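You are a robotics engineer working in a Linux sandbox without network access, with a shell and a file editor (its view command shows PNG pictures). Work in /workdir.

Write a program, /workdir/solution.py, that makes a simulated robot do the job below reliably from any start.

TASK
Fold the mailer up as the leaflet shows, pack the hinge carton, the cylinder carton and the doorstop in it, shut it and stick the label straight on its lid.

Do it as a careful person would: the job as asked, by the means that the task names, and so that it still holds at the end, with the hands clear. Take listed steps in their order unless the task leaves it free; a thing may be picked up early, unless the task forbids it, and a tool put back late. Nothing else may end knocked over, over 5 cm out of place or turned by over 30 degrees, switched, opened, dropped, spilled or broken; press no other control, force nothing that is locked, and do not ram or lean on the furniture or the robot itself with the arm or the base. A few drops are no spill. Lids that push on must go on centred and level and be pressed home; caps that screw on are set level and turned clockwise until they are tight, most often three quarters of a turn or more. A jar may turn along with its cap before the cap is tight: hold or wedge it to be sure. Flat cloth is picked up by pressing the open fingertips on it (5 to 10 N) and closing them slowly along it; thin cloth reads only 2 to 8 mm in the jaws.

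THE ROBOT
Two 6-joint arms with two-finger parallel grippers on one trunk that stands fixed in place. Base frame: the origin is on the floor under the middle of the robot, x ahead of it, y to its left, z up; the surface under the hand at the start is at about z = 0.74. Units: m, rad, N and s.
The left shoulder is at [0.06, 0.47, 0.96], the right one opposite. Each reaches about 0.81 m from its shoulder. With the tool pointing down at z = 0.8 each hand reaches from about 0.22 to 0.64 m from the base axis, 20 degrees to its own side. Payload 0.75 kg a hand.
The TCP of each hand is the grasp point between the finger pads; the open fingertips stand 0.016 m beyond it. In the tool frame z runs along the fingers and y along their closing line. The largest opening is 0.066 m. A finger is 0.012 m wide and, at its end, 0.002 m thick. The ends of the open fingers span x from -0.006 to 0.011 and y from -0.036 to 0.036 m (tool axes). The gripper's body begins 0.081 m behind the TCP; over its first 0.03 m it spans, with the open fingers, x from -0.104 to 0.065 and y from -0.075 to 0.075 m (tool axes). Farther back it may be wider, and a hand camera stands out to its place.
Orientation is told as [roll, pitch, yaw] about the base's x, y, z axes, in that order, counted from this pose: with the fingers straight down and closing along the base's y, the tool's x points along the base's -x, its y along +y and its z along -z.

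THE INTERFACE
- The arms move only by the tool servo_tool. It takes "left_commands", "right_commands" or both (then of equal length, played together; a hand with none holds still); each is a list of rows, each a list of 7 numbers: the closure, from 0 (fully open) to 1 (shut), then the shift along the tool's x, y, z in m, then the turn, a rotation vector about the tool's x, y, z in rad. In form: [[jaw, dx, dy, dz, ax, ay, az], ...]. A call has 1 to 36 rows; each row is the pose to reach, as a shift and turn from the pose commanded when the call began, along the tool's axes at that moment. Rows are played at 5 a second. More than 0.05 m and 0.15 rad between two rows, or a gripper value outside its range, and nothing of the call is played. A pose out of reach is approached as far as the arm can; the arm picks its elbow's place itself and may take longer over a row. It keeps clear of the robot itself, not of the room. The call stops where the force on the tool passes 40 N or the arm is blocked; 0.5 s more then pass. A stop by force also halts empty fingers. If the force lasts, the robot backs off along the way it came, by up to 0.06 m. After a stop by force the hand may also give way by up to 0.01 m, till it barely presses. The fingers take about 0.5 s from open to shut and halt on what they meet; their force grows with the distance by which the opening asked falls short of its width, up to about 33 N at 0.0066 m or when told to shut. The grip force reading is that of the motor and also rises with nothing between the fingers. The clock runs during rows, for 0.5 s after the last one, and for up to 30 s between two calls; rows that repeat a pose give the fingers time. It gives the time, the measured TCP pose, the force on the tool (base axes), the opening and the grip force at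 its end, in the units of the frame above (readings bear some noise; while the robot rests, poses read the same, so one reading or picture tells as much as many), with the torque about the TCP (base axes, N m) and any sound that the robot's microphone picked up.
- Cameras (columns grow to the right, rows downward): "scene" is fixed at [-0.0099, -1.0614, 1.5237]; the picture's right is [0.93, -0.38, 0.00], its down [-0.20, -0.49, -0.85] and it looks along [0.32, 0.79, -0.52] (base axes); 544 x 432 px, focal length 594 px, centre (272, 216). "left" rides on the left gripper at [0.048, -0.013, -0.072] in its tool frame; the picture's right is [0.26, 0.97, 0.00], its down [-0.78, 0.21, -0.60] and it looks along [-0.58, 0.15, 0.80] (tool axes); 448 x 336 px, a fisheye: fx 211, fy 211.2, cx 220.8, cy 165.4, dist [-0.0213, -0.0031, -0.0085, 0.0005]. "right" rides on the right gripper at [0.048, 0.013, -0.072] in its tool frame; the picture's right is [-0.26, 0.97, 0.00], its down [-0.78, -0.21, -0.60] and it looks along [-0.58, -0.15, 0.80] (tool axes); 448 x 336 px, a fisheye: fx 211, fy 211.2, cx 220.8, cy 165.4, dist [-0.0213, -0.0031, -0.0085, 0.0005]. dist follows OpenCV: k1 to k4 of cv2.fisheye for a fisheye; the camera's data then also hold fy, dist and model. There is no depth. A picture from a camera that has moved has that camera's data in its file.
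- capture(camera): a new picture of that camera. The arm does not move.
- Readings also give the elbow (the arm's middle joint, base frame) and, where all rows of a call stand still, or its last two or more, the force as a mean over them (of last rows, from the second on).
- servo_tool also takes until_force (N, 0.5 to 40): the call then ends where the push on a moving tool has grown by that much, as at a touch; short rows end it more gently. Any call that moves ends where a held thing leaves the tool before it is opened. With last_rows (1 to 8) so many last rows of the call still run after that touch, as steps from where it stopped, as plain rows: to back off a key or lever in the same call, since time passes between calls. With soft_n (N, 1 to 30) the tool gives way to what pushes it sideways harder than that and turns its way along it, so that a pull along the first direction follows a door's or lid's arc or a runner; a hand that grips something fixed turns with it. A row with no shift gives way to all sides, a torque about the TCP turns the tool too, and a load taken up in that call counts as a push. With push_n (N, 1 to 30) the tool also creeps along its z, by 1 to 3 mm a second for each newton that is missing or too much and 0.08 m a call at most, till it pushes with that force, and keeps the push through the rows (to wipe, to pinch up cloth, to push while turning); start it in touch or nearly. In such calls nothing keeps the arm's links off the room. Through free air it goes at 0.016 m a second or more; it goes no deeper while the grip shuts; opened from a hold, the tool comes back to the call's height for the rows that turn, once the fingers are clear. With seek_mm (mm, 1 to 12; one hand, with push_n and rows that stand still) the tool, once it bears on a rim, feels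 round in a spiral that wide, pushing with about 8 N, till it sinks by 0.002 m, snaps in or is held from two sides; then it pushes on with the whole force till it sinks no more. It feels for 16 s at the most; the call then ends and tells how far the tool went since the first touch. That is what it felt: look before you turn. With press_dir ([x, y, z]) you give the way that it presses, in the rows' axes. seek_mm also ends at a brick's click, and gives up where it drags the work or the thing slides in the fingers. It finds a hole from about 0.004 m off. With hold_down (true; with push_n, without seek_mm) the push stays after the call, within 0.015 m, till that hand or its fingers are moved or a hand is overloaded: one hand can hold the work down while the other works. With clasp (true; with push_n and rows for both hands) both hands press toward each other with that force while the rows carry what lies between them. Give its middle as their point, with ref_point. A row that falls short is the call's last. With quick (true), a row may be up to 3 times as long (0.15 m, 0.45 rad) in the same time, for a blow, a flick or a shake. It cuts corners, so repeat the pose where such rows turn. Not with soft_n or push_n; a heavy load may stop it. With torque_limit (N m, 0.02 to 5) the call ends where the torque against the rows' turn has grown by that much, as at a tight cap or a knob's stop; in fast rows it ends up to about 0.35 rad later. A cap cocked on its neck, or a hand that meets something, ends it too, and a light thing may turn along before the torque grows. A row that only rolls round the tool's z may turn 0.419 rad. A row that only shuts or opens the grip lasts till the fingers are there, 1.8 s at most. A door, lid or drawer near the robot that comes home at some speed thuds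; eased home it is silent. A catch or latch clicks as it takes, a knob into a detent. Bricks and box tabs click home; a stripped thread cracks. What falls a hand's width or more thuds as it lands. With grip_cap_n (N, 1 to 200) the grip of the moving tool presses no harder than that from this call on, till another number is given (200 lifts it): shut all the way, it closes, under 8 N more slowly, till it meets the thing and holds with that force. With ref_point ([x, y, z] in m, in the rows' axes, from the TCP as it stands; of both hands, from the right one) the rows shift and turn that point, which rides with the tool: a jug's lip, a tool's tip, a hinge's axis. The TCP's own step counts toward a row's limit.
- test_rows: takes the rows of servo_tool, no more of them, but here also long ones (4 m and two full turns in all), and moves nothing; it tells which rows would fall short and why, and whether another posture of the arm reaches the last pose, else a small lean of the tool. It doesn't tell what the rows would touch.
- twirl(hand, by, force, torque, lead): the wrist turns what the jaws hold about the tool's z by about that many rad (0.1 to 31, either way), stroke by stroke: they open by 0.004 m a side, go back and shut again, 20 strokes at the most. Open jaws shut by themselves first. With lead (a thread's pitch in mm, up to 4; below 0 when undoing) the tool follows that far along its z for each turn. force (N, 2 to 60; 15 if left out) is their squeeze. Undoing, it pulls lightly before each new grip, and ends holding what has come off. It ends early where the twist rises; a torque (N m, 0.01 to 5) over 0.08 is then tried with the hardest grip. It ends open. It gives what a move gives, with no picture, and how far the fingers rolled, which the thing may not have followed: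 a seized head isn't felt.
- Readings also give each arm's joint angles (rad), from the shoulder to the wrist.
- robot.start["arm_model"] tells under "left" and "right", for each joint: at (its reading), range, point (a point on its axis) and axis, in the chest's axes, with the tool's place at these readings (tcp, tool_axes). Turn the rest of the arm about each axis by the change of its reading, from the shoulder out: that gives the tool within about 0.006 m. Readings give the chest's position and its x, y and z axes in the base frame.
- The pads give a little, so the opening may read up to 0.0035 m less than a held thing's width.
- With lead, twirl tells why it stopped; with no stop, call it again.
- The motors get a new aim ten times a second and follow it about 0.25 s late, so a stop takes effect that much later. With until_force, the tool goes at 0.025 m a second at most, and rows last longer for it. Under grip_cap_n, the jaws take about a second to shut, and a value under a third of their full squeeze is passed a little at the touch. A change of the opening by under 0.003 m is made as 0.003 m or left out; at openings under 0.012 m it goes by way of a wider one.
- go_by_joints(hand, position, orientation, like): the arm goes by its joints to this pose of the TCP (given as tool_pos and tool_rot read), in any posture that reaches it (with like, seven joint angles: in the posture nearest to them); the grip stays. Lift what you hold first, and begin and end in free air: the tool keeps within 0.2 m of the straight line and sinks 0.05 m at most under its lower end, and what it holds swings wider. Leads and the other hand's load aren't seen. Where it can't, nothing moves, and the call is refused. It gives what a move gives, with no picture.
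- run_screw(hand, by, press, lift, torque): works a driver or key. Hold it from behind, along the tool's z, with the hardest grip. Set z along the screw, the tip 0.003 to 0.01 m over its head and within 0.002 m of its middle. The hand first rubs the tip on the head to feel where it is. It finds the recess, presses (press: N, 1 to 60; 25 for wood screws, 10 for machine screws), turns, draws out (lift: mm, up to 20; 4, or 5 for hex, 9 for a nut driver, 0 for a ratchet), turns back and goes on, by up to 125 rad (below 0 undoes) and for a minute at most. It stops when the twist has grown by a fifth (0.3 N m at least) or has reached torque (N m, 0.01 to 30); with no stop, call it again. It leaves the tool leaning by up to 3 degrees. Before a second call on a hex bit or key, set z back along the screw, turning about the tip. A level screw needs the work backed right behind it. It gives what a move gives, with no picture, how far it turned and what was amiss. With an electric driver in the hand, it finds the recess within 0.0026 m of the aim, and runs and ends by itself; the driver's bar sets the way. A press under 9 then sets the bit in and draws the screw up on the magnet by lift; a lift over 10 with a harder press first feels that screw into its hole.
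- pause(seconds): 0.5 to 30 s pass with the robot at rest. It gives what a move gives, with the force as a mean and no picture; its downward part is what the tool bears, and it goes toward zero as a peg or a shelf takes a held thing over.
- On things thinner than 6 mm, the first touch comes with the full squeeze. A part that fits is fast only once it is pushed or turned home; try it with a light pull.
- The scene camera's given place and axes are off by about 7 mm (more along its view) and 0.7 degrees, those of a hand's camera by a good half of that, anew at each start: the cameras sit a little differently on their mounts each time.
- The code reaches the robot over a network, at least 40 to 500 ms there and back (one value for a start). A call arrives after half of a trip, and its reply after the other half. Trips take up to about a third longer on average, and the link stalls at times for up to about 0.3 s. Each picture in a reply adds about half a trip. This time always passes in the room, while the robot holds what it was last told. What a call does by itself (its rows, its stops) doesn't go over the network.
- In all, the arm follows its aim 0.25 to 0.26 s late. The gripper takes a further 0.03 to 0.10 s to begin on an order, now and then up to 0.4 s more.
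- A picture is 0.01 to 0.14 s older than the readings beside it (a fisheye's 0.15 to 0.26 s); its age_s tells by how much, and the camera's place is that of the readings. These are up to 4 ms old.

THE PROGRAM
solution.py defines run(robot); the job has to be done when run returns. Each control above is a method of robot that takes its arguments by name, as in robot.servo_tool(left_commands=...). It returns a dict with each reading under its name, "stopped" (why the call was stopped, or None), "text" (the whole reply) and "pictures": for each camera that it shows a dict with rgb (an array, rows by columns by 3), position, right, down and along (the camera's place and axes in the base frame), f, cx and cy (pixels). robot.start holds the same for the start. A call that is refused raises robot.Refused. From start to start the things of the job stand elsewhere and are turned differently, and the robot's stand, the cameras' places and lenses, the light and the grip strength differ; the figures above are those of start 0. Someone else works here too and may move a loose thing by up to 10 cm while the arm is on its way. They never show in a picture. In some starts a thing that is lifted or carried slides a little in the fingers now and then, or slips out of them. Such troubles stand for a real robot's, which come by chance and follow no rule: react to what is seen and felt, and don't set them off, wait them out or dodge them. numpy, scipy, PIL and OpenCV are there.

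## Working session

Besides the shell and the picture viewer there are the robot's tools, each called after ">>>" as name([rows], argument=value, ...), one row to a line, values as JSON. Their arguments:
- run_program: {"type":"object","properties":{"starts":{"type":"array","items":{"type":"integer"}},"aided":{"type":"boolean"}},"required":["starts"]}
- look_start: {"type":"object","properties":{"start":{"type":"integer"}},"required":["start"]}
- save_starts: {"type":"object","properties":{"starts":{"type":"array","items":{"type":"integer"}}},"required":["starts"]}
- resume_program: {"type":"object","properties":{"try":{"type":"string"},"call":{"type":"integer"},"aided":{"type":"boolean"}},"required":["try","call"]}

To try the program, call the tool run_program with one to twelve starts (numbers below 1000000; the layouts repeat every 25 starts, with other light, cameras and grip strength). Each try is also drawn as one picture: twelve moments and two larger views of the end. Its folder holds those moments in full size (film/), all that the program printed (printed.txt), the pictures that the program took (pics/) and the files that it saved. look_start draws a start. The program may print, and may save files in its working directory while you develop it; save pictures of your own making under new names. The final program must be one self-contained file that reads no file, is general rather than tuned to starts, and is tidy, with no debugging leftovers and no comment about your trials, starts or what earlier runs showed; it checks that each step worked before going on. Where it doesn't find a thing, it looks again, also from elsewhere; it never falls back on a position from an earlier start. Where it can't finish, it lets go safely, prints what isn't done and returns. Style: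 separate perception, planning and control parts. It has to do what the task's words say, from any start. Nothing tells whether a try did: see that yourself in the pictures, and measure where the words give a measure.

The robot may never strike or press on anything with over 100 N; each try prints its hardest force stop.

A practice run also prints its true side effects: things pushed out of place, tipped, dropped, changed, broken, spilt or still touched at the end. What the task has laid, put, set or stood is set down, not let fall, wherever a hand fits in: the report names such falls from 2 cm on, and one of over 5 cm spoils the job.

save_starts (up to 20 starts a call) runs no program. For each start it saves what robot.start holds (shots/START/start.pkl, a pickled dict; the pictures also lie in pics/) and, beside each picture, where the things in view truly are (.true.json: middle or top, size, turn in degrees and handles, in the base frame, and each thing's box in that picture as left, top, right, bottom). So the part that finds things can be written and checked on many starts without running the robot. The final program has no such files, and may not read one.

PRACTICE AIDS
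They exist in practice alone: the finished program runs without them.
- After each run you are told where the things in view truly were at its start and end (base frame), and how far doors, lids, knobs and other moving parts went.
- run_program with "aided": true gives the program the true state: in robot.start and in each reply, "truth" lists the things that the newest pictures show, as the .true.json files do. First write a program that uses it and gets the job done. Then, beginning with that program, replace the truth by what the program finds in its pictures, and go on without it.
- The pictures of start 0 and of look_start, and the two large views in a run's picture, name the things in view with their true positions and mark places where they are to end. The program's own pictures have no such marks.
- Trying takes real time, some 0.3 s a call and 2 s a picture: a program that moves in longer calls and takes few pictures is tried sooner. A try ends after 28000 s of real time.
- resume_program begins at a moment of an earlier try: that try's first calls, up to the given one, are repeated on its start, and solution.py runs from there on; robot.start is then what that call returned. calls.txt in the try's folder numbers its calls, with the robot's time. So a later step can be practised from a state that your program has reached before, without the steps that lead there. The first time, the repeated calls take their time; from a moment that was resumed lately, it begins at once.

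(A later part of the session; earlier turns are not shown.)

```bash
cd /workdir; cat src/c_control.py; cat dev/harness.py
```

```text
# ======================================================================================
# Control
# ======================================================================================

OPEN, SHUT = 0.0, 1.0


def closure(opening):
    return float(np.clip(1 - opening / MAX_OPENING, 0, 1))


def resample(start, waypoints, speed, spin):
    """Holds a row apart along waypoints, at `speed` m/s and `spin` rad/s at most."""
    holds = [start] + list(waypoints)
    seconds = [max(*np.divide(a.gap(b), (speed, spin)), abs(a.opening - b.opening) / speed) + 1e-6
               for a, b in zip(holds[:-1], holds[1:])]
    clock = np.r_[0, np.cumsum(seconds)]
    rows = []
    for t in np.linspace(0, clock[-1], int(np.ceil(clock[-1] * 5)) + 1)[1:]:
        k = min(np.searchsorted(clock, t) - 1, len(seconds) - 1)
        rows.append(holds[k].toward(holds[k + 1], (t - clock[k]) / seconds[k]))
    return rows


class Arm:
    """One arm's readings and commands. Its joints trail their commands by sag and friction,
    so each command leads the aim by the `lag` expected for the way the joint is moving."""

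    FRICTION = np.array([2.5, 6.0, 6.7, 1.5, 3.5, 3.0]) * 1e-3

    def __init__(self, hand, kinematics):
        self.hand, self.kinematics = hand, kinematics
        self.q = self.aim = kinematics.home
        self.trim = np.zeros(6)
        self.lag = self.band(self.q)[0] * 0.7
        self.command = kinematics.forward(self.aim + self.lag)
        self.jaw, self.opening, self.force, self.touching = OPEN, MAX_OPENING, np.zeros(3), False

    def read(self, reply):
        self.q = np.array(reply[f"{self.hand}_joint angles"])[Kinematics.JOINTS]
        self.opening = reply[f"{self.hand}_opening"]
        self.force = np.array(reply[f"{self.hand}_force"])

    def band(self, q):
        """The middle and the half width of the lag of each joint."""
        pose, points, _ = self.kinematics.chain(q)
        lever = np.linalg.norm((0.55 * pose.p + 0.45 * points[4] - points[1])[:2])
        shoulder = np.eye(6)[1] * lever
        return -0.046 * shoulder, self.FRICTION + 0.025 * shoulder

    def start_from_reading(self):
        """Outside contact, take the arm to be where it reads."""
        if not self.touching:
            self.aim, self.lag = self.q, self.aim + self.lag - self.q

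    def stopped(self):
        self.aim, self.lag = self.q, self.band(self.q)[0]
        self.command = self.kinematics.forward(self.q + self.lag)

    def arrived(self):
        """Learn from where a free move ended."""
        self.trim = self.trim + 0.25 * (self.aim - self.q).clip(-0.01, 0.01)

    def lead(self, aim):
        """Advance the aim by one row; return the pose to command for it."""
        middle, half = self.band(aim)
        step = aim - self.aim
        settled = 1 - np.exp(-np.abs(step) / 0.004)
        self.lag = self.lag + (middle + self.trim + np.sign(step) * half - self.lag) * settled
        self.aim = aim
        return self.kinematics.forward(aim + self.lag)


class Rig:
    """The robot, moved in terms of where its fingertips truly are."""

    ROWS = 36

    def __init__(self, robot):
        self.robot = robot
        chest = np.array(robot.start["chest position"]).round(3)
        self.arms = {hand: Arm(hand, Kinematics(robot.start["arm_model"][hand], chest)) for hand in HANDS}
        self.estimator, self.heard = None, ""
        self.reset_calibration()
        self._read(robot.start)

    def reset_calibration(self):
        self.estimator = Estimator({hand: arm.kinematics for hand, arm in self.arms.items()})

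    def _read(self, reply):
        for arm in self.arms.values():
            arm.read(reply)
        self.heard += " ".join(line for line in reply["text"].splitlines() if "sound" in line or "heard" in line)

    def tip(self, hand):
        return Hold(self.estimator.tip(hand, self.arms[hand].q), self.arms[hand].opening)

    def aim(self, hand):
        return Hold(self.estimator.tip(hand, self.arms[hand].aim), (1 - self.arms[hand].jaw) * MAX_OPENING)

    def pressing(self, hand, hold, newtons):
        """The hold to aim at so that fingertips which touch at `hold` press down with a force."""
        lever = np.linalg.norm((hold.p - self.arms[hand].kinematics.points[1])[:2])
        return hold.shifted(-EZ * newtons * lever ** 2 / 0.32 * MM)

    def felt(self, hand, height):
        """Take note that the fingertips rest on something at a known height."""
        hold = self.tip(hand)
        lowest = hold(np.vstack(gripper_parts(hold.opening)))[:, 2].min()
        self.estimator.raise_arm(hand, np.clip(height - lowest, -4 * MM, 4 * MM))

    def view(self, name, data):
        view = View(name, data, {hand: arm.q for hand, arm in self.arms.items()},
                    {hand: arm.opening for hand, arm in self.arms.items()})
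        self.estimator.place(view)
        return view

    def look(self, name):
        return self.view(name, self.robot.capture(camera=name)["pictures"][name])

    def wait(self, seconds=0.5):
        self._read(self.robot.pause(seconds=seconds))

    def joint_path(self, hand, poses, q=None):
        """Joint readings along a path, or None if the arm cannot follow it smoothly."""
        q, path = self.arms[hand].aim if q is None else q, []
        for pose in poses:
            q = self.estimator.joints_for(hand, pose, q)
            if q is None or q[2] < 0.25:
                return None
            path.append(q)
        return path

    def play(self, tracks, rest=0, carrying=False, **options):
        """Play one hold a row for each hand in `tracks`, then `rest` still rows.
        Return why the robot stopped early, or None."""
        count = max(len(track) for track in tracks.values()) + rest
        plans = {}
        for hand, track in tracks.items():
            path = self.joint_path(hand, track)
            if path is None:
                raise Setback(f"the {hand} arm cannot reach {np.round(track[-1].p, 3)}")
            plan = [(q, closure(hold.opening)) for q, hold in zip(path, track)]
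            plans[hand] = plan + plan[-1:] * (count - len(plan))
        steps = []
        for k in range(count):
            goals = {hand: self.arms[hand].lead(plan[k][0]) for hand, plan in plans.items()}
            last = steps[-1] if steps else {hand: (self.arms[hand].command,) for hand in plans}
            gaps = np.array([last[hand][0].gap(goals[hand]) for hand in plans])
            pieces = int((gaps / (0.048, 0.145)).max()) + 1
            steps += [{hand: (last[hand][0].toward(goals[hand], (i + 1) / pieces), plans[hand][k][1])
                       for hand in plans} for i in range(pieces)]
        while steps:
            stop = self._send(steps[:self.ROWS], options)
            if stop and (carrying or "left the tool" not in stop):
                return stop
            row = re.search(r"row (\d+)", stop or "")
            steps = steps[int(row.group(1)) if row else self.ROWS:]
        for hand, plan in plans.items():
            self.arms[hand].aim = plan[-1][0]
            if not self.arms[hand].touching and len(plan) > 3:
                self.arms[hand].arrived()
        return None

    def _send(self, steps, options, resume=True):
        commands = {}
        for hand in steps[0]:
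            arm = self.arms[hand]
            moves = [(arm.command.inverse() @ step[hand][0], step[hand][1]) for step in steps]
            commands[f"{hand}_commands"] = [[float(jaw), *move.p.tolist(), *rotvec(move.R).tolist()]
                                            for move, jaw in moves]
            arm.command, arm.jaw = steps[-1][hand]
        reply = self.robot.servo_tool(**commands, **options)
        self._read(reply)
        lost = "out of reach" in reply["text"]
        if reply["stopped"] or lost:
            for hand in steps[0]:
                self.arms[hand].stopped()
        if reply["stopped"] and resume:
            for arm in self.arms.values():
                if arm.hand not in steps[0]:        # a stop slackens the idle hand too
                    wanted, arm.command = arm.command, arm.kinematics.forward(arm.q + arm.band(arm.q)[0])
                    self._send([{arm.hand: (arm.command.toward(wanted, share), arm.jaw)}
                                for share in (0.5, 1)], {}, False)
        return reply["stopped"] or ("out of reach" if lost else None)

    def move(self, paths, speed=0.14, touching=False, rest=0, spin=0.55, **options):
        """Move hands through waypoints. `touching` tells that they end up pressing on something."""
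        tracks = {}
        for hand, waypoints in paths.items():
            self.arms[hand].start_from_reading()
            self.arms[hand].touching = touching
            tracks[hand] = resample(self.aim(hand), waypoints, speed, spin)
        return self.play(tracks, rest, **options)

    def follow(self, hand, route, opening, **options):
        """Take a free hand along a route given as joint readings, and set its opening on the way."""
        arm, path = self.arms[hand], []
        arm.touching = False
        arm.start_from_reading()
        for a, b in zip(route[:-1], route[1:]):
            gap = self.estimator.tip(hand, a).gap(self.estimator.tip(hand, b))
            count = int(max(np.abs(b - a).max() / 0.135, *np.divide(gap, (0.036, 0.135)))) + 1
            path += [*np.linspace(a, b, count + 1)[1:], b]
        openings = np.interp(np.linspace(0, 1, len(path)), (0.25, 0.6), (self.aim(hand).opening, opening))
        return self.play({hand: [Hold(self.estimator.tip(hand, q), o) for q, o in zip(path, openings)]}, **options)

    def settle(self, hand, goal, within=1.2 * MM):
        """Bring a free hand exactly to a pose."""
        for _ in range(3):
            if self.tip(hand).gap(goal)[0] < within:
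                break
            self.move({hand: [goal]}, 0.05, rest=1)

    def grip(self, hand, jaw, **options):
        """Open or shut a hand where it is."""
        self._send([{hand: (self.arms[hand].command, jaw)}] * 3, options)
        return self.arms[hand].opening


import sys, os, glob, pickle, time, types
import numpy as np, cv2
def build():
    return ''.join(open(f).read() for f in sorted(glob.glob('/workdir/src/[a-z]_*.py')))
sol=types.ModuleType('sol'); sys.modules['sol']=sol
for f in sorted(glob.glob('/workdir/src/[a-z]_*.py')): exec(compile(open(f).read(),f,'exec'),sol.__dict__)
from sol import *
np.set_printoptions(precision=1,suppress=True,linewidth=170)
def draw(view,mailer=None,S=1.5):
    im=cv2.resize(view.rgb.astype(np.uint8)[:,:,::-1],None,fx=S,fy=S,interpolation=cv2.INTER_CUBIC)
    if mailer is not None:
        E=Edges(mailer,view)
        if len(E.index):
          off,w=E.search(view,np.full(len(E.index),2.5)); ok=(w>.2)&(abs(off)<1.6)
          for p,o,k in zip((E.pixels+.5)*S-.5,E.outline,ok): cv2.circle(im,(int(round(p[0])),int(round(p[1]))),1,((0,255,0) if o else (255,255,0)) if k else ((0,0,255) if o else (255,0,255)),-1)
    return im if view.name=='scene' else im[::-1,::-1].copy()
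def grid(ims,n):
    h=max(i.shape[0] for i in ims); w=max(i.shape[1] for i in ims)
    ims=[np.pad(i,((0,h-i.shape[0]),(0,w-i.shape[1]),(0,0))) for i in ims]; ims+=[ims[0]*0]*(-len(ims)%n)
    return np.vstack([np.hstack(ims[r:r+n]) for r in range(0,len(ims),n)])
def short(n): return n.replace('mailer ','').replace(' wall','').replace('lid wing','wing').replace(' flap','')
class Logged:
    def __init__(s,robot,n=0): s._r=robot; s.n=n; s.start=robot.start; s.Refused=robot.Refused; s.truth={}; s.fresh={}; s.time=0; s._note(robot.start)
    def _note(s,r):
        s.time=r.get('time_s',s.time)
        t=r.get('truth')
        if t and r.get('pictures'):
            for x in (t['things'] if isinstance(t,dict) else t): s.truth[short(x['name'])]=x; s.fresh[short(x['name'])]=x
    def __getattr__(s,k):
        if k.startswith('_'): raise AttributeError(k)
        f=getattr(s._r,k)
        def g(**kw):
            try: r=f(**kw)
            finally: s.n+=1
            s._note(r)
            for l in r['text'].splitlines():
                if not any(w in l for w in('_tool_','_force','_mean force','_torque','_opening','joint angles','_elbow','chest ','time_s','allow a turn','stops so far')) and l!='taken': print(f'  [{s.n}]',l[:260])
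            return r
        return g
    def angles(s):
        f,s.fresh=s.fresh,{}
        m=f.get('mailer')
        for w,sg in(('back',1),('front',-1)):
            e=f.get('left '+w+' ear') or f.get('right '+w+' ear')
            if m and e and w not in f and abs(e['now'])<8:
                d=turn(-EZ*(m['yaw']+90)*DEG)@(np.array(e['centre'])-m['centre']); a=np.arctan2(d[2],sg*d[0]-.0615)/DEG
                if abs(a)>4: f[w+'~']={'now':a}
        return (f"mailer {m['centre']} {m['yaw']+90} t{m['tilt']} " if m else '')+' '.join(f"{k.replace('right ','R').replace('left ','L')}={v['now']:.0f}" for k,v in f.items() if 'now' in v and abs(v['now'])>.6)
def save(obj,rig,name):
    r=rig.robot; rig.robot=None; pickle.dump((obj,r.n),open(f'ck_{name}.pkl','wb')); rig.robot=r; print(f'CHECKPOINT {name} call {r.n} t={r.time}')
def restore(robot,run,name):
    obj,n=pickle.load(open(glob.glob(f'/workdir/runs/{run}*/ck_{name}.pkl')[0],'rb'))
    rig=obj if isinstance(obj,Rig) else obj.rig
    for a in rig.arms.values(): a.__dict__.setdefault('trim',np.zeros(6))
    rig.robot=Logged(robot,n); return obj
SHOTS=[]
def shot(rig,label,names=('left','right','scene'),overlay=False):
    vs=[]
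    for n in names:
        v=rig.look(n); vs.append(v); im=draw(v,rig.estimator.mailer if overlay else None,1 if n!='scene' else .8235)[:336]
        cv2.putText(im,label,(5,20),0,.6,(0,255,255),2); SHOTS.append(im)
    print(label,'|',rig.robot.angles(),'|',*[f'{h[0]}:{rig.estimator.mailer.base.inverse()(rig.tip(h).p)*1e3} Fz{rig.arms[h].force[2]:.0f} o{rig.arms[h].opening*1e3:.1f}' for h in HANDS])
    pickle.dump((vs,rig.estimator,dict(rig.robot.truth)),open(f'shot_{len(SHOTS):03d}.pkl','wb'))
    cv2.imwrite('shots.png',grid(SHOTS[-24:],4))
    return vs
class X:
    """experiment helper: holds are for the left hand in the mailer frame"""
    def __init__(s,rig): s.rig=rig; s.est=rig.estimator
    @property
    def B(s): return s.est.mailer.base
    def W(s,h,k): return k.sided(h).moved(s.B)
    def at(s,h,f=0): t=s.rig.tip(h); return s.B.inverse()(t((0,f*SIDE[h]*t.opening/2,0)))*1e3
    def go(s,h,keys,**kw):
        r=s.rig.move({h:[s.W(h,k) for k in keys]},**kw)
        if r: raise SystemExit('STOP '+r)
    def to(s,h,k,z=0,world=False,loaded=False):
        g=k if world else s.W(h,k); A=s.rig.arms; o=OTHER[h]; t=time.process_time()
        ob=Obstacles([s.est.mailer.cloud(),arm_cloud(s.est,o,A[o].q,A[o].opening),box_cloud(on_table(.493,-.383,6*DEG)(block((-65,60),(-62,62),(0,76))))],loaded)
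        q=s.est.joints_for(h,g)
        if q is None: raise SystemExit('NOIK')
        for m in (.022,.012,.005):
            r=find_route(s.est,h,A[h].q,q,A[h].opening if loaded else g.opening,ob,m)
            if r: break
        if m<.02 or time.process_time()-t>1: print('route',m,r and len(r),round(time.process_time()-t,1))
        r=s.rig.follow({h:r},{h:g.opening})
        if r: raise SystemExit('STOP '+r)
    def prise(s,h,F,fwd=0,top=45,J=66):
        near,touch,rock=F.prise(fwd,top,J); s.to(h,near[0]); s.go(h,near[1:]); s.go(h,touch,speed=.02,touching=True)
        s.push(h,[rock[0].opened(J*MM)],11,speed=.05); s.rig.grip(h,closure(J*MM-.01),grip_cap_n=3)
        s.push(h,[k.opened(J*MM-.01) for k in rock[1:]],11,spin=.5); s.ang('prise top')
        s.go(h,[rock[-1].opened(.066).backed(.03),rock[-1].opened(.066).shifted(EZ*.08)],grip_cap_n=200); s.ang('prised')
    def push(s,h,keys,n,**kw):
        r=s.rig.move({h:[s.rig.pressing(h,s.W(h,k),n) for k in keys]},touching=True,**kw)
        if r: raise SystemExit('STOP '+r)
    def shot(s,label,names=('left','right','scene'),**kw): return shot(s.rig,label,names,**kw)
    def ang(s,label=''):
        s.rig.robot.capture(camera='scene'); print(label,s.rig.robot.angles())
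    def see(s,h,exp={},spread=8,slide=.003,flat=False):
        s.est.expect(exp,spread); s.est.loosen(slide,min(slide*8,.06)); v=s.rig.look(h); sh=(s.est.observe_flat if flat else s.est.observe)(v); m=s.est.mailer
        print(f'see {h} {sh:.2f} {m.place*[1e3,1e3,57.3]}',' '.join(f'{k}={m.degrees(k):.1f}~{s.est.doubt(k):.1f}' for k in HINGES if abs(m.degrees(k))>.6 or k in exp),'| TRUE',s.rig.robot.angles())
        im=draw(v,m,1); SHOTS.append(im); cv2.imwrite('shots.png',grid(SHOTS[-24:],4)); pickle.dump(([v],s.est,dict(s.rig.robot.truth)),open(f'shot_{len(SHOTS):03d}.pkl','wb'))
def brief():
    a0=Logged.angles; Logged.angles=lambda s:' '.join(w for w in a0(s).replace(' ear','ear').split(' ') if not any(k in w for k in('top','outer','inner','ear','front')))
    def see(s,h,exp={},spread=8,slide=.003):
        s.est.expect(exp,spread); s.est.loosen(slide,min(slide*8,.06)); v=s.rig.look(h); sh=s.est.observe(v); m=s.est.mailer
        print(f'see {h} {sh:.2f} {m.place*[1e3,1e3,57.3]}',' '.join(f'{k}={m.degrees(k):.1f}~{s.est.doubt(k):.1f}' for k in exp),'| TRUE',s.rig.robot.angles())
        im=draw(v,m,1); SHOTS.append(im); pickle.dump(([v],s.est,dict(s.rig.robot.truth)),open(f'shot_{len(SHOTS):03d}.pkl','wb'))
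    X.see=see
# ---- compact pickles of views
def _vget(s): return dict(name=s.name,joints=s.joints,grippers=s.grippers,lens=s.lens,told=s.told,pose=s.pose,rgb=s.rgb.astype(np.uint8),hidden=np.packbits(s.hidden),truth=getattr(s,'truth',None))
def _vset(s,d):
    if 'tone' in d: d=dict(d,hidden=np.packbits(d['hidden']))
    L=d['lens']; t=d['told']
    s.__init__(d['name'],dict(f=1,cx=0,cy=0,right=t.R[:,0],down=t.R[:,1],along=t.R[:,2],position=t.p,rgb=d['rgb']),d['joints'],d['grippers'])
    s.lens=L; s.pose=d['pose']; s.truth=d.get('truth'); s.hidden=np.unpackbits(d['hidden'])[:s.tone.size].reshape(s.tone.shape)>0
View.__getstate__=_vget; View.__setstate__=_vset
```

```bash
cd /workdir; sed -n 1,330p src/d_planning.py
```

```text
# ======================================================================================
# Planning
# ======================================================================================

class Obstacles:
    """A cloud of points that a hand has to keep clear of, besides the table and the robot's stand."""

    STAND_X, STAND_Z = 0.175, 0.86
    PLANES = [np.unique(ConvexHull(part).equations.round(5), axis=0) for part in gripper_parts(0)]
    LOAD = block((-48, 48), (-30, 30), (-20, 8))

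    def __init__(self, clouds, loaded=False):
        self.points = np.vstack([np.empty((0, 3)), *clouds])
        self.loaded = loaded

    def clearance(self, hold, table=True):
        """How far a gripper at this hold is from the nearest obstacle (below 0: in it)."""
        parts = gripper_parts(hold.opening) + [self.LOAD] * self.loaded
        corners = hold(np.vstack(parts))
        least = np.maximum(corners[:, 0] - self.STAND_X, corners[:, 2] - self.STAND_Z).min() + 0.02
        least = min(least, 0.06, corners[:, 2].min() - TABLE_Z if table else 1.0)
        points = hold.inverse()(self.points)
        points = points[(np.abs(points - (-0.025, 0, -0.115)) < (0.145, 0.135, 0.185)).all(1)]
        for k, part in enumerate(parts):
            gaps = np.maximum(part.min(0) - points, points - part.max(0)).max(1)
            if k in (0, 2):
                near = points[gaps < least] - EY * (1 - k) * hold.opening / 2
                gaps = np.maximum(gaps[gaps < least], (near @ self.PLANES[k][:, :3].T + self.PLANES[k][:, 3]).max(1))
            least = gaps.min(initial=least)
        return least


def arm_cloud(estimator, hand, q, opening):
    """Points on a gripper and its forearm."""
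    hold = estimator.tip(hand, q)
    parts = gripper_parts(opening)
    fingers = [np.linspace(part[:4], part[-4:], 5).reshape(-1, 3) for part in parts[0:3:2]]
    joints = estimator.kinematics[hand].chain(q)[1]
    forearm = np.linspace(joints[2], joints[4], 16)[:, None] + np.vstack([np.eye(3), -np.eye(3)]) * 0.03
    return np.vstack([hold(np.vstack(fingers + [box_cloud(part) for part in parts[4:]])), forearm.reshape(-1, 3)])


def find_route(estimator, hand, start, goal, opening, obstacles, margin):
    """Joint readings, from `start` to `goal`, between which the hand can move straight with room to spare."""
    def hold(q):
        return Hold(estimator.tip(hand, q), opening)

    nodes, ends = [start, goal], [hold(start), hold(goal)]
    tight = [min(obstacles.clearance(end), margin) - 1.5 * MM for end in ends]
    for q, end in zip((start, goal), ends):
        out, other = EY * SIDE[hand], ends[end is ends[0]]
        shifts = [EZ * 0.04, EZ * 0.09, EZ * 0.15, -end.R[:, 2] * 0.05, -end.R[:, 2] * 0.1,
                  out * 0.1, out * 0.2, out * 0.1 + EZ * 0.08, out * 0.2 + EZ * 0.08,
                  -EX * 0.04 + EZ * 0.08, -EX * 0.06 + out * 0.12 + EZ * 0.08, other.p - end.p + EZ * 0.08,
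                  np.array([0.33, SIDE[hand] * 0.3, 0.92]) - end.p]
        found = (estimator.joints_for(hand, end.shifted(shift), q) for shift in shifts)
        nodes += [q for q in found if q is not None and q[2] > 0.25 and obstacles.clearance(hold(q)) > margin * 0.8]

    def length(a, b):
        return np.linalg.norm((a - b) * (0.5, 0.5, 0.35, 0.15, 0.25, 0.12))

    def free(a, b):
        shares = np.linspace(0, 1, int(length(a, b) / 0.015) + 3)[1:-1]
        for share in shares[np.argsort(np.arange(len(shares)) % 4, kind="stable")]:
            q = a + (b - a) * share
            wanted = min(margin * 0.8, *(room + 0.12 * length(q, end) for room, end in zip(tight, (start, goal))))
            if obstacles.clearance(hold(q)) < wanted:
                return False
        return True

    queue, reached = [(0.0, 0.0, [0])], set()
    while queue:
        _, cost, path = heapq.heappop(queue)
        last = nodes[path[-1]]
        if path[-1] in reached or (len(path) > 1 and not free(nodes[path[-2]], last)):
            continue
        if path[-1] == 1:
            return [nodes[k] for k in path]
        reached.add(path[-1])
        for k, node in enumerate(nodes):
            if k not in reached:
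                further = cost + length(last, node) + 0.01
                heapq.heappush(queue, (further + length(node, goal), further, path + [k]))
    return None


def slack(estimator, hand, holds, frames=None):
    """How freely an arm goes through some holds, from 0 (not at all) to 1; for each of some frames, if given."""
    p, R = np.array([hold.p for hold in holds]), np.array([hold.R for hold in holds])
    if frames is not None:
        p, R = frames[0][:, None] + p @ frames[1].transpose(0, 2, 1), frames[1][:, None] @ R
    q = estimator.postures(hand, p, R)
    low, high = estimator.kinematics[hand].limits.T
    low = np.maximum(low, (-4, -4, Kinematics.STRAIGHT, -4, 0.2, -4))
    room = (np.minimum(q - low, high - q) / (0.3, 0.1, 0.35, 0.3, 0.2, 0.3)).min((-1, -2))
    return (room * (np.abs(np.diff(q, axis=-2)).max((-1, -2), initial=0) < 2.5)).clip(0, 1)


def leaflet_cloud(place):
    board = on_table(*place) @ Pose(R=turn(EY * 26 * DEG))
    return board(box_cloud(block((0, 0), (-215, 215), (0, 310))))


def feeder_cloud(label_place):
    body, tongue = block((-19, 108), (-62, 62), (0, 76)), block((-40, -19), (-31, 31), (75, 76))
    return on_table(*label_place)(np.vstack([box_cloud(body, 0.012), box_cloud(tongue, 0.012)]))


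def thing_cloud(thing):
    x, y, z = thing.size / MM / (2, 2, 1)
    return thing.pose(thing.points if thing.round else box_cloud(block((-x, x), (-y, y), (0, z)), 0.008))


STAND_CLOUD = box_cloud(block((160, 160), (-500, 500), (740, 845)), 0.015)


def table_frames(places):
    """The origins and the axes of frames on the table, for an array of places (x, y, yaw)."""
    x, y, yaw = np.transpose(places)
    return np.column_stack([x, y, 0 * x + TABLE_Z]), Rotation.from_rotvec(yaw[:, None] * EZ).as_matrix()


class Work:
    """One way to do a step. `strokes` lists what the hands do, as (hand, holds laid out for the left hand);
    `shapes` lists the shapes that the mailer takes."""

    CELL, CORNER, SIZE = 6 * MM, np.array([-0.33, -0.48, 0.0]), (126, 160, 36)

    def __init__(self, strokes, shapes):
        self.strokes = [(hand, [hold.sided(hand) for hold in holds]) for hand, holds in strokes]
        self.shapes = shapes

    def distance(self):
        """For each cell round the mailer, how far off the room is that the work takes (mm)."""
        points = [folded(shape).cloud() - EZ * TABLE_Z for shape in self.shapes]
        shares = np.linspace(0, 1, 5)[:, None, None, None]
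        fingers, body = gripper_parts(0)[:4], np.vstack([box_cloud(part, 0.01) for part in gripper_parts(0)[4:]])
        fingers = [(part[:, None] * shares + part[None] * (1 - shares)).reshape(-1, 3) for part in fingers]
        for _, holds in self.strokes:
            for hold in holds[:1] + resample(holds[0], holds[1:] or holds, 0.08, 0.5):
                spread = [finger + EY * side * hold.opening / 2 for finger, side in zip(fingers, (1, 1, -1, -1))]
                points.append(hold(np.vstack(spread + [body])))
        free = np.ones(self.SIZE, bool)
        cells = np.round((np.vstack(points) - self.CORNER) / self.CELL).astype(int)
        cells[:, 2] = cells[:, 2].clip(0)
        free[tuple(cells[((cells >= 0) & (cells < self.SIZE)).all(1)].T)] = False
        return (distance_transform_edt(free) * self.CELL / MM).clip(0, 100).astype(np.uint8)

    def room(self, places, points):
        """How near the work comes to each point (columns), with the mailer at each place (rows)."""
        origins, axes = table_frames(places)
        cells = ((points - origins[:, None]) @ axes - self.CORNER) / self.CELL + EZ * 1e-3
        return map_coordinates(self.distance, np.moveaxis(cells, -1, 0), float, order=1, cval=100) * MM

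    def cost(self, estimator, places, fixed):
        """How awkward the work is with the mailer at each place; infinite where it cannot be done."""
        frames = table_frames(places)
        free = np.min([slack(estimator, hand, holds, frames) for hand, holds in self.strokes], 0)
        room = np.zeros(len(places))
        room[free > 0] = self.room(places[free > 0], fixed).min(1)
        cost = 3 * (1 - free) ** 2 + 4 * ((0.028 - room).clip(0) / 0.02) ** 2
        return np.where(room > 0.007, cost, np.inf)


class Sites:
    """Where the mailer should lie for each step, so that the arms reach and it is seldom moved."""

    GRID = np.mgrid[0.285:0.41:0.01, -0.08:0.19:0.015, -30:31:5].reshape(3, -1).T * (1, 1, DEG)
    SCALE, MOVE = np.array([0.04, 0.12, 25 * DEG]), 1.2

    def __init__(self, estimator, steps, fixed):
        self.estimator, self.steps, self.fixed = estimator, steps, np.vstack([STAND_CLOUD, *fixed])
        self.costs = {step: self.rate(step, self.GRID).min(0) for step in steps}

    def rate(self, step, places):
        odd = 0.15 * (((places - (0.36, 0.02, 0)) / self.SCALE) ** 2).sum(1)
        return np.array([work.cost(self.estimator, places, self.fixed) + odd + 0.05 * k
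                         for k, work in enumerate(self.steps[step])])

    def course(self, first, place):
        """For a step and all that follow it: the mailer's place and the way to work there."""
        steps = list(self.steps)[list(self.steps).index(first):]
        places = np.vstack([place, self.GRID])
        values = [np.zeros(len(places))]
        for step in steps[::-1]:
            here = np.r_[self.rate(step, places[:1]).min(0), self.costs[step]].clip(0, 100)
            values.insert(0, here + np.minimum(values[0], values[0].min() + self.MOVE))
        k, course = 0, []
        for step, value in zip(steps, values):
            if value[k] > value.min() + self.MOVE:
                k = np.argmin(value + 0.1 * np.linalg.norm((places - places[k]) / self.SCALE, axis=1))
            course.append((places[k], self.steps[step][self.rate(step, places[k:k + 1]).argmin()]))
        return course


def between(start, end, step=0.02):
    """Places on the table from one to another."""
    return np.linspace(start, end, int(np.linalg.norm((end - start) * (1, 1, 0.25)) / step) + 2)


def room_for(course, place, points):
    """How far each point stays from the mailer and the hands, all through a course."""
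    room = np.full(len(points), 0.1)
    for site, work in course:
        room = np.minimum(room, work.room(site[None], points)[0])
        if (site != place).any():
            room = np.minimum(room, (work if "left top" in work.shapes[0] else BLANK).room(between(place, site), points).min(0))
        place = site
    return room


BLANK = Work([], [{}])


# Strokes are laid out for the left hand, in the mailer's frame, in mm and degrees.

def at(point, axes, opening=66.0, finger=0):
    """The hold that puts one fingertip (+1 or -1 along the tool's y), or their middle, at a point."""
    middle = np.asarray(point, float) - axes[:, 1] * finger * opening / 2
    return Hold(Pose(middle * MM, axes), opening * MM)


def lowest(hold):
    return hold(np.vstack(gripper_parts(hold.opening)))[:, 2].min()


def resting(hold, z):
    """The same hold at the height at which its lowest point is at z."""
    return hold.shifted(EZ * (z * MM - lowest(hold)))


def folded(angles):
    """The mailer in its own frame (on the table), with some creases folded by degrees."""
    return Mailer((0, 0, 0), {hinge: angles.get(hinge, 0) * DEG for hinge in HINGES})


def on_panel(name, angles, point, axes=np.eye(3)):
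    """A pose that rides on a panel, given as if the blank lay flat."""
    shape = folded(angles)
    return shape.base.inverse() @ shape.frame[name] @ Pose(np.array(point) * MM, axes)


def rolled_side(hand):
    return {f"{hand} {part}": angle for part, angle in (("front ear", 90), ("back ear", 90), ("outer", 90), ("top", 81), ("inner", 99))}


WALLS_UP = {"front": 60, "back": 50, "lid": -8}
HALF_TRAY = {"front": 89, "back": 89, "lid": -4, **rolled_side("left")}
TRAY = {**HALF_TRAY, **rolled_side("right")}
SHUT_LID = {"lid": 91, "tuck": 89, "left wing": 89, "right wing": 89}

LOOKOUTS = [at((370, 340, 230), leaning(0, 0, 0)), at((450, 320, 210), leaning(0, 0, -50))]
SEARCHES = [at((300, 470, 200), leaning(0, 0, 0)), at((380, 180, 260), leaning(0, 10, -30)), at((420, 330, 200), leaning(0, 0, -170))]
CALIBRATION = [at(point, leaning(*lean)) for point, lean in (
    ((0, 170, 170), (0, 0, -20)), ((-20, 160, 110), (-60, 30, -90)), ((20, 150, 100), (-90, 30, -20)),
    ((90, 130, 110), (-30, 25, -140)), ((-50, 140, 80), (0, 15, 10)))]
VIEWPOINTS = [at((-45, 150, 160), leaning(-70, 15, -60)), at((-60, 190, 120), leaning(-60, 30, -40)),
              at((0, 200, 150), leaning(-90, 20, -100))]
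PADS = [at((x, y, 2.8), leaning(-55, tilt, looking)) for tilt in (0, 18)
        for x, y in ((0, 125), (35, 135), (30, 200), (-20, 75), (95, 128), (190, 112)) for looking in (-20, 20, -60)]


def choose_pad(estimator, hand, mailer, places, fixed):
    """Where a hand can bear on flat card all the way through some places, or None."""
    frames, obstacles, rated = table_frames(places), Obstacles(fixed), []
    for k, pad in enumerate(PADS):
        if pad.p[0] < 0.06 or mailer.degrees("back") < 5:
            free = slack(estimator, hand, [pad.sided(hand).shifted(EZ * z) for z in (-0.01, 0.07)], frames).min()
            room = min(obstacles.clearance(pad.sided(hand).moved(on_table(*place)), False) for place in places[[0, -1]])
            if free > 0.02 and room > 0.008:
                rated.append((0.025 * k + (1 - free) ** 2 + max(0.035 - room, 0) * 50, k))
    return PADS[min(rated)[1]] if rated else None


def side_hold(y):
    """Open fingertips that bear on the flat side, to keep the mailer in place."""
    return resting(at((0, y, 0), leaning(-90, 2, 90)), 2.8)


class Flap:
    """A flap whose crease runs along x, worked by a hand whose jaws close across that crease."""

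    def __init__(self, crease, length, looking):
        self.crease, self.length, self.looking = np.array([*crease, 0.0]), length, looking
        self.finger = int(np.sign(self.axes(0)[1, 1]))

    def axes(self, tilt, forward=0):
        return turn(-EX * tilt * DEG) @ leaning(0, forward, self.looking)

    def point(self, radius, angle, behind=1.4):
        """A point at or `behind` the middle of the card when the flap is folded up by `angle`."""
        c, s = np.cos(angle * DEG), np.sin(angle * DEG)
        return self.crease + EY * (radius * c + behind * s) + EZ * (1.4 + radius * s - behind * c)


class WallFold(Work):
    """The front or back wall is folded by one of its ears: the ear is prised off the table,
    a finger scoops it up, and the jaws lead it round, well past upright, as the card springs back."""

    ANGLES = (0, 22, 44, 66, 88, 110, 132, 146)
    EAR_BEND = (45, 45, 30, 15, 0, -15, -30, -38)
    SWIVEL = {"back": (0, 15, 30, 45, 45, 45, 45, 45), "front": (-8, 10, 29, 43, 47, 52, 52, 52)}

    def __init__(self, wall, hand, held_at):
        self.wall, self.hand, self.sign = wall, hand, 1 if wall == "back" else -1
        self.holder = side_hold(held_at)
        self.ear = Flap((self.sign * 95, 100), 55.4, 180 if wall == "back" else 0)
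        self.approach, self.touch, self.rock, self.clear = self._prise(15 if wall == "back" else 0)

        def finger(radius, angle, tilt):
            return at(self.ear.point(radius, angle), self.ear.axes(tilt, self.SWIVEL[wall][0]), 30, self.ear.finger)

        self.scoop = [resting(finger(55.4 + gap, 0, 42), z) for gap, z in ((15, 45), (13, 7), (10, -0.5), (-6, -0.5))]
        self.lift = [finger(*row, 45) for row in ((49, 15), (48, 28), (42, 38), (28, 44))] + [self.fork(0, 5)]
        self.fold = [self.fork(angle, 5) for angle in (*range(11, 133, 11), 139, 146)]
        self.ease = [self.fork(angle, 10) for angle in (132, 110, 88, 77)]
        out = self.fork(77, 14)
        self.leave = [out, out.backed(0.045), out.backed(0.045).shifted(EZ * 0.06)]
        super().__init__([(hand, self.approach + self.touch + self.rock + self.clear), (OTHER[hand], [self.holder]),
                          (hand, self.scoop + self.lift + self.fold + self.ease + self.leave)],
                         [{"back": angle} for angle in (0, 15, 30, 45)] if wall == "back" else [WALLS_UP])

    def _prise(self, forward):
        """One finger on the table at the ear's edge, one on the card behind its crease; then rock."""
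        flap = Flap(self.ear.crease[:2], 55.4, 0)
        corner = EZ * 5 * np.sin(forward * DEG)
        anchor = flap.crease + EY * (flap.length + 1 - 66) + EZ * 2.8

        def edge(gap, z):
```

```bash
cd /workdir; sed -n 331,630p src/d_planning.py; sed -n 293,312p src/e_job.py
```

```text
            return at(flap.point(flap.length + gap, 0) + EZ * z + corner, flap.axes(7, forward), 66, flap.finger)

        def rocked(angle):
            span = flap.point(flap.length + 1, angle) - anchor
            axes = flap.axes(-np.arctan2(span[2], span[1]) / DEG, forward)
            return at(anchor + corner, axes, np.linalg.norm(span), -flap.finger).opened(0.056)

        rock = [rocked(angle) for angle in np.linspace(0, 35, 8)]
        last = rock[-1].opened(MAX_OPENING)
        return [edge(12, 70), edge(8, 8)], [edge(5, -1), edge(-1, -1)], rock, [last.backed(0.03), last.shifted(EZ * 0.08)]

    def fork(self, angle, opening):
        """The hold on the ear with its wall at `angle`."""
        bend, swivel = (np.interp(angle, self.ANGLES, table) for table in (self.EAR_BEND, self.SWIVEL[self.wall]))
        axes = turn(-EZ * self.sign * swivel * DEG) @ leaning(-90, 90, self.ear.looking)
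        ear = f"left {self.wall} ear"
        return Hold(on_panel(ear, {self.wall: angle, ear: bend}, (self.sign * 97, 126, 1.4), axes), opening * MM)


def sweep(flap, angles, point, axes, last):
    """Shut fingers push a flap round from behind to the angle `last`: the way there and the way back."""
    def key(angle, behind):
        return Hold(Pose(on_panel(flap, {**angles, flap: angle}, (*point, -behind)).p, axes), 0.0)

    first = key(0, 35)
    first = resting(first, max(lowest(first) / MM, 3))
    push = [key(angle, np.interp(angle, (10, 90), (14, 3))) for angle in np.linspace(10, last, 7)]
    return [first.backed(0.05), first] + push, [push[-3], push[-4], push[-4].backed(0.07)]


class EarSweep(Work):
    """An ear is pushed flat against the inside of its wall, so that it stays square to it."""

    def __init__(self, wall, hand, swivel, held_at):
        self.wall, self.hand, self.swivel, self.name = wall, hand, swivel, f"{hand} {wall} ear"
        self.holder = side_hold(held_at)
        super().__init__([(hand, sum(self.stroke(WALLS_UP[wall], 165), [])), (OTHER[hand], [self.holder])], [WALLS_UP])

    def stroke(self, wall_angle, last):
        x, axes = (90, (-90, 42, 180 + self.swivel)) if self.wall == "back" else (-90, (-92, 45, self.swivel))
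        return sweep(f"left {self.wall} ear", {self.wall: wall_angle}, (x, 141), leaning(*axes), last)


def wing_sweep(last):
    return sweep("left wing", {"back": 89}, (196, 134), leaning(-72, 55, 180), last)


def front_hold(x=-61.5, z=36, opening=0):
    """The hold on the front wall from above."""
    return at((x, 58, z), leaning(0, 0, 90), opening)


def front_take(x):
    """The way to a pinch on the front wall, whose top edge is at x; the closing jaws stand the wall up."""
    middle = min(x + 15, -66)
    return [front_hold(middle, 90, 66), front_hold(middle, 36, 66), front_hold(-66, 36, 8)]


def front_leave(x):
    """Let go of the front wall, which is going to stand with its top edge near x."""
    return [front_hold(x / 2 - 31, 40, 30), front_hold(x, 45, 56), front_hold(x, 130, 56)]


def ear_clamp(wall_angle):
    """Level fingers bear on the back ear's corner and draw its wall up, till they lie across both ears."""
    x, y, z = on_panel("left back ear", {"back": wall_angle, "left back ear": 68}, (107.4, 155.4, 1.4)).p / MM
    axes = leaning(-90, 75, -90)
    bearing = np.array([x - 8, y, z + 9 * np.tan(max(wall_angle - 60, 0) * DEG)])
    return at(bearing - axes @ (13, 0, -38), axes, 4)


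class SideFold:
    """A side is scooped up while the other hand tilts the mailer, stood up and rolled over the ears.
    Then the jaws close on the double wall and rock it, till its tabs drop into their slots."""

    def __init__(self):
        side = Flap((0, 103.2), 129.4, 0)

        def outer_finger(radius, angle, tilt, forward):
            return at(side.point(radius, angle, 2) - EX * 10, side.axes(tilt, forward), 50, side.finger)

        def inner_finger(y, z, tilt, forward, opening):
            return at((-7, y, z), side.axes(tilt, forward), opening, -side.finger)

        def under(radius, angle, tilt=40, forward=0):
            return inner_finger(*side.point(radius, angle, 4)[1:], tilt, forward, 8)

        def rolled(angle, radius, tilt, opening):
            c, s = np.cos(angle * DEG), np.sin(angle * DEG)
            return inner_finger(103.2 - 3.5 * (1 - c) - radius * s + 3 * c, 64.6 + 3.5 * s + radius * c + 3 * s,
                                tilt, 22, opening)

        self.first_scoop = [outer_finger(*row, 38, 0) for row in ((150, 25), (146, 5.5), (114, 7), (113, 18), (113, 32))]
        self.crease = [outer_finger(113, *row) for row in ((46, 35, 3), (60, 28, 10), (74, 22, 18), (88, 20, 22))]
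        self.back_off = [outer_finger(*row) for row in ((113, 65, 24, 15), (113, 45, 30, 8), (160, 40, 30, 8))]
        self.low_scoop = [under(*row) for row in ((146, 30), (144, 9), (123, 9), (122, 20), (122, 30))]
        self.high_scoop = [under(*row) for row in ((190, 42), (168, 30), (118, 44))]
        self.stand = [under(120, 45, 40, 2), under(118, 60, 30, 10), under(117, 75, 22, 18), rolled(0, 54, 20, 8)]
        self.roll = [rolled(*row) for row in ((25, 52, 18, 8), (50, 49, 15, 25), (75, 47, 10, 55), (100, 47, 5, 60),
                                              (120, 49, 0, 56), (138, 52, 0, 45), (152, 54, 0, 36))]
        low, *self.rock = (at((-7, 99.8, 17), side.axes(tilt, 22), 0) for tilt in (0, -6, -12, 6, -12))
        self.squeeze = [low.shifted(-EY * 0.005).opened(0.018), low]
        self.leave = [low.shifted(EZ * 0.015).opened(0.036), low.shifted(EZ * 0.015).opened(0.036).backed(0.075)]
        self.rolling = self.stand + self.roll + self.squeeze + self.rock + self.leave
        self.clamp = self.clamping(50)

    @staticmethod
    def clamping(wall_angle):
        holds = [ear_clamp(angle) for angle in np.linspace(wall_angle, 92, 8)]
        return [holds[0].shifted(EZ * 0.05 + EY * 0.03), holds[0].shifted(EZ * 0.015)] + holds


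SIDE_FOLD = SideFold()
WALL_PINCHES = [at((-7, 99.8, 32), leaning(0, 8, 180), 0), at((-34, 99.8, 34), leaning(0, 12, 0), 0)]


class SecondSide(Work):
    """The left hand pinches the finished double wall and tilts the mailer, for the right hand to get under its side."""

    def __init__(self, pinch):
        self.pinch = pinch
        self.tilt = [pinch.moved(about(EY * 0.1046, -EX * angle * DEG)) for angle in (6, 12, 18, 24)]
        super().__init__([("right", SIDE_FOLD.high_scoop + SIDE_FOLD.rolling), ("left", [pinch] + self.tilt)], [HALF_TRAY])


def on_tuck(lid, tuck, radius, y, behind=-1.4):
    """A point of the tuck flap, `radius` from its crease."""
    return on_panel("tuck", {"back": 89, "lid": lid, "tuck": tuck}, (244.3 + radius, y, -behind)).p / MM


def on_lid(lid, radius, y):
    """A point of the lid's outer face, `radius` from its crease."""
    return on_panel("lid", {"back": 89, "lid": lid}, (124.7 + radius, y, 0)).p / MM


def top_pinch(lid):
    """The way to a pinch from above on the upright tuck flap, deep enough to take in the lid's edge."""
    above, down = (at(on_tuck(lid, 0, radius, 62), leaning(0, lid - 1, -90), 50) for radius in (20, -8))
    return [above.shifted(EY * 0.065), above, down]


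def tuck_pinch(lid, tuck, opening, y=78):
    """The hold on the tuck flap from its side."""
    return at(on_tuck(lid, tuck, 26, y), turn(-EY * (lid + tuck - 1) * DEG) @ tool_axes(-EY, -EZ), opening)


TUCK_TAKE = [tuck_pinch(0, 0, 30, y) for y in (125, 95, 78)]
TUCK_FOLD = [tuck_pinch(*angles, 0) for angles in ((15, 20), (30, 55), (42, 95), (52, 65), (61, 45), (45, 42), (32, 44))]
TUCK_LEAVE = [tuck_pinch(32, 44, 14), tuck_pinch(32, 44, 14, 125)]
TUCK_VIEW = at((-60, 130, 190), leaning(-60, 25, -90), 60)
BACKSTOP = [at((67 + gap, 28, 33), tool_axes(np.array([-0.38, -0.6, -0.7]), EX), 54) for gap in (14, -2)]


def lid_cradle(lid, tuck):
    """One finger folds the tuck flap and leads it in behind the front wall; the other shuts the lid."""
    def axes(tilt):
        return turn(-EY * tilt * DEG) @ leaning(-90, 14, -90)

    def both(lid, tuck, radius, tilt, opening):
        return at(on_tuck(lid, tuck, radius, -16, 1), axes(tilt), opening, -1)

    first = both(lid, tuck, 36, 20, 50)
    fold = [both(*row) for row in ((43, 50, 38, 24, 50), (51, 60, 38, 28, 50), (53, 74, 38, 32, 50),
                                   (54, 90, 38, 36, 50), (55, 106, 38, 40, 46), (56, 122, 38, 42, 38),
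                                   (63, 121, 37, 42, 36), (69, 114, 33, 42, 36))]
    shut = [at(on_lid(angle, 90, -16), axes(tilt), 40, 1) for angle, tilt in ((76, 25), (84, 5), (91, -5))]
    return [first.shifted(EZ * 0.02), first] + fold, shut


def in_box(y, z, opening=0.0, pitch=5):
    """A hold inside the open box, with the camera turned away from the lid."""
    return at((2, y, z), leaning(0, pitch, 180), opening)


class LabelGrip:
    """A pinch of the right hand on the label's near end, laid out in the label's frame: the origin on the
    table under its middle, x along its length. `tilt` tells how flat the fingers lie along the label."""

    HALF, TAB, DEPTH = 40.0, 26.7, 13.0

    def __init__(self, tilt, swivel, looking):
        self.bend, self.oddness = (90 - tilt) * DEG, abs(tilt - 45) / 25 + (swivel / 50) ** 2
        self.axes = turn(-EY * tilt * DEG) @ leaning(90, swivel, looking)

    def key(self, x, z, opening=0.0):
        """The hold with the lower fingertip at (x, z)."""
        return at((x, 0, z), self.axes, opening, -int(np.sign(self.axes[0, 1])))

    def pinched(self, level):
        """Where the fingertips are when the label lies at a level with its end bent up."""
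        rest = self.TAB - self.DEPTH
        return self.TAB - self.HALF - rest * np.cos(self.bend), level + 0.5 + rest * np.sin(self.bend)

    def take(self, level):
        x, z = self.pinched(level)
        under, low = self.DEPTH - self.HALF, level - 4 - self.DEPTH * np.tan(self.bend)
        wide = (level + 7 - low) / np.cos(self.bend)
        return ([self.key(-48, low, wide), self.key(under, low, wide)],
                [self.key(under, level, wide), self.key(x, z, 16), self.key(x, z)],
                [self.key(x + 2, z + 15), self.key(x + 10, z + 40), self.key(x + 10, z + 80)])

    def lay(self, level):
        """The far end touches first; then the hand swings down about it."""
        free = 2 * self.HALF - self.DEPTH
        x, z = self.pinched(level)
        arc = [(self.HALF - free * np.cos(a), level + free * np.sin(a)) for a in (self.bend + 4 * DEG) * np.array([1, 0.75, 0.5])]
        over = self.key(arc[0][0], arc[0][1] + 10)
        return over, [self.key(*point) for point in arc] + [self.key(x, z + 1)]

    def leave(self, level):
        x, z = self.pinched(level)
        return [self.key(x, z, 16), self.key(x - 10, z - 2, 16), self.key(x - 20, z + 2, 16), self.key(x - 20, z + 40, 16)]


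LABEL_SPOT = Pose((0, -0.02, 0))
LID_LEVEL = 64.4
LID_HOLD = resting(at((50, 0, 0), leaning(-115, 32, -25), 0), LID_LEVEL)
DABS = [resting(at((x, 0, 0), leaning(0, 12, 0), opening), LID_LEVEL)
        for x, opening in ((0, 8), (0, 42), (-20, 8), (-32, 42), (28, 42), (28, 8))]


def make_steps():
    """For each step that needs the mailer at a fitting place, the ways to do it."""
    steps, side = {}, SIDE_FOLD
    for wall in ("back", "front"):
        steps[wall] = [WallFold(wall, hand, held_at) for hand in HANDS for held_at in (212, 182)]
    for hand in HANDS:
        for wall in ("front", "back"):
            steps[f"{hand} {wall} ear"] = [EarSweep(wall, hand, swivel, 200) for swivel in (0, -30, 30)]
    steps["left side"] = [Work([("left", side.first_scoop + side.crease + side.back_off), ("right", front_take(-95)),
                                ("left", side.low_scoop + side.rolling), ("left", front_take(-95)), ("right", side.clamp)],
                               [WALLS_UP])]
    steps["right side"] = [SecondSide(pinch) for pinch in WALL_PINCHES]
    strokes = [("right", sum(lid_cradle(27, 45), [])), ("left", BACKSTOP), ("right", TUCK_TAKE + TUCK_FOLD + TUCK_LEAVE),
               ("left", [LID_HOLD.moved(LABEL_SPOT)]), ("left", [in_box(-43, 5, 50, 8), in_box(38, 5, 60, 8)])]
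    strokes += [(hand, holds) for hand in HANDS for holds in (top_pinch(0), wing_sweep(174)[0])]
    steps["box"] = [Work(strokes, [TRAY])]
    return steps


STEPS = make_steps()


def grasps(thing):
    """Holds on a thing in its own frame, the plainest first, each with its pitch if it also suits the box."""
    leans = [(pitch, 0) for pitch in (8, 13, 3, 20, -8, 28, -18, 35, -28, -35)]
    leans += [(pitch, roll) for size in (8, 16) for roll in (size, -size) for pitch in (8, 20, -10, 32, -25)]
    for pitch, roll in leans:
        for look in range(0, 360, 15 if thing.round else 180):
            axes = turn(EZ * look * DEG) @ turn(EX * roll * DEG) @ leaning(180, pitch, 0)
            yield resting(at((0, 0, 0), axes), 4), pitch if 0 < pitch < 15 and not roll else None


def choose_grasp(estimator, thing, obstacles):
    """The plainest grasp that the left hand reaches with room for its fingers, or None."""
    rated = []
    for k, (hold, pitch) in enumerate(grasps(thing)):
        there = hold.moved(thing.pose)
        free = slack(estimator, "left", [there, there.shifted(EZ * 0.09)])
        if free > 0.05:
            room = min(obstacles.clearance(there.shifted(EZ * z), table=False) for z in (0, 0.03))
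            rated.append(((pitch is None) + k * 0.004 + (1 - free) ** 2 + max(0.004 - room, 0) * 300, k, hold, pitch))
    return min(rated)[2:] if rated else None


def parking_place(estimator, thing, hold, room, table):
    """A place for a thing, held by `hold`, where it is out of the way and easy to pick up again.
    `room(points)` tells how clear points are of the work and of other things."""
    spots = np.mgrid[0.24:0.62:0.015, 0.14:0.62:0.015].reshape(2, -1).T
    spots = spots[table.depth(spots) > 0.06]
    places = np.column_stack([spots.repeat(12, 0), np.tile(np.arange(12) * 30 * DEG, len(spots))])
    frames = table_frames(places)
    plain = next(grasps(thing))[0]
    free = np.minimum(*(slack(estimator, "left", [each, each.shifted(EZ * 0.09)], frames) for each in (hold, plain)))
    places, origins, axes, free = (values[free > 0.1] for values in (places, *frames, free))
    points = origins[:, None] + thing.points @ axes.transpose(0, 2, 1)
    clear = room(points.reshape(-1, 3)).reshape(len(places), -1).min(1)
    way = np.linalg.norm(places[:, :2] - thing.place[:2], axis=1)
    return places[np.argmin(way * 2 + (1 - free) ** 2 + (0.045 - clear).clip(0) * 80)]


def choose_label_grip(estimator, label, base):
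    """The pinch on the label that the right arm manages best, both at the feeder and over the lid."""
    def rating(grip):
        over, down = grip.lay(LID_LEVEL)
        taking = [hold.moved(on_table(*label.place)) for hold in sum(grip.take(label.level / MM), [])]
        laying = [hold.moved(base @ LABEL_SPOT) for hold in [over] + down + grip.leave(LID_LEVEL)]
        free = min(slack(estimator, "right", holds) for holds in (taking, laying))
        room = min(Obstacles([]).clearance(hold) for hold in (taking[0], laying[-2], laying[-1]))
        return grip.oddness + 3 * (1 - free) ** 2 + 100 * (free <= 0) + max(0.035 - room, 0) * 100

    return min((LabelGrip(tilt, swivel, looking) for tilt in (45, 38, 55, 65) for swivel in range(-45, 61, 10)
                for looking in (90, -90)), key=rating)

    def clear_way(self, course):
        for _ in range(2 * len(self.things)):
            rooms = {thing: room_for(course, self.mailer.place, thing_cloud(thing)).min() for thing in self.loose()}
            if not rooms or min(rooms.values()) > 0.013:
                return
            thing = min(rooms, key=rooms.get)
            self.park(thing, self.pick(thing)[0], course)

    def prepare(self, step):
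        """Make room for a step, and bring the mailer to where it can be done. Return the way to do it."""
        for _ in range(8):
            course = self.sites.course(step, self.mailer.place)
            site, work = course[0]
            self.clear_way(course)
            if (site == self.mailer.place).all():
                return work
            (self.tow if self.mailer.degrees("left inner") > 60 else self.drag)(site)
        raise Setback("the mailer does not come to a place where the hands reach it")
```

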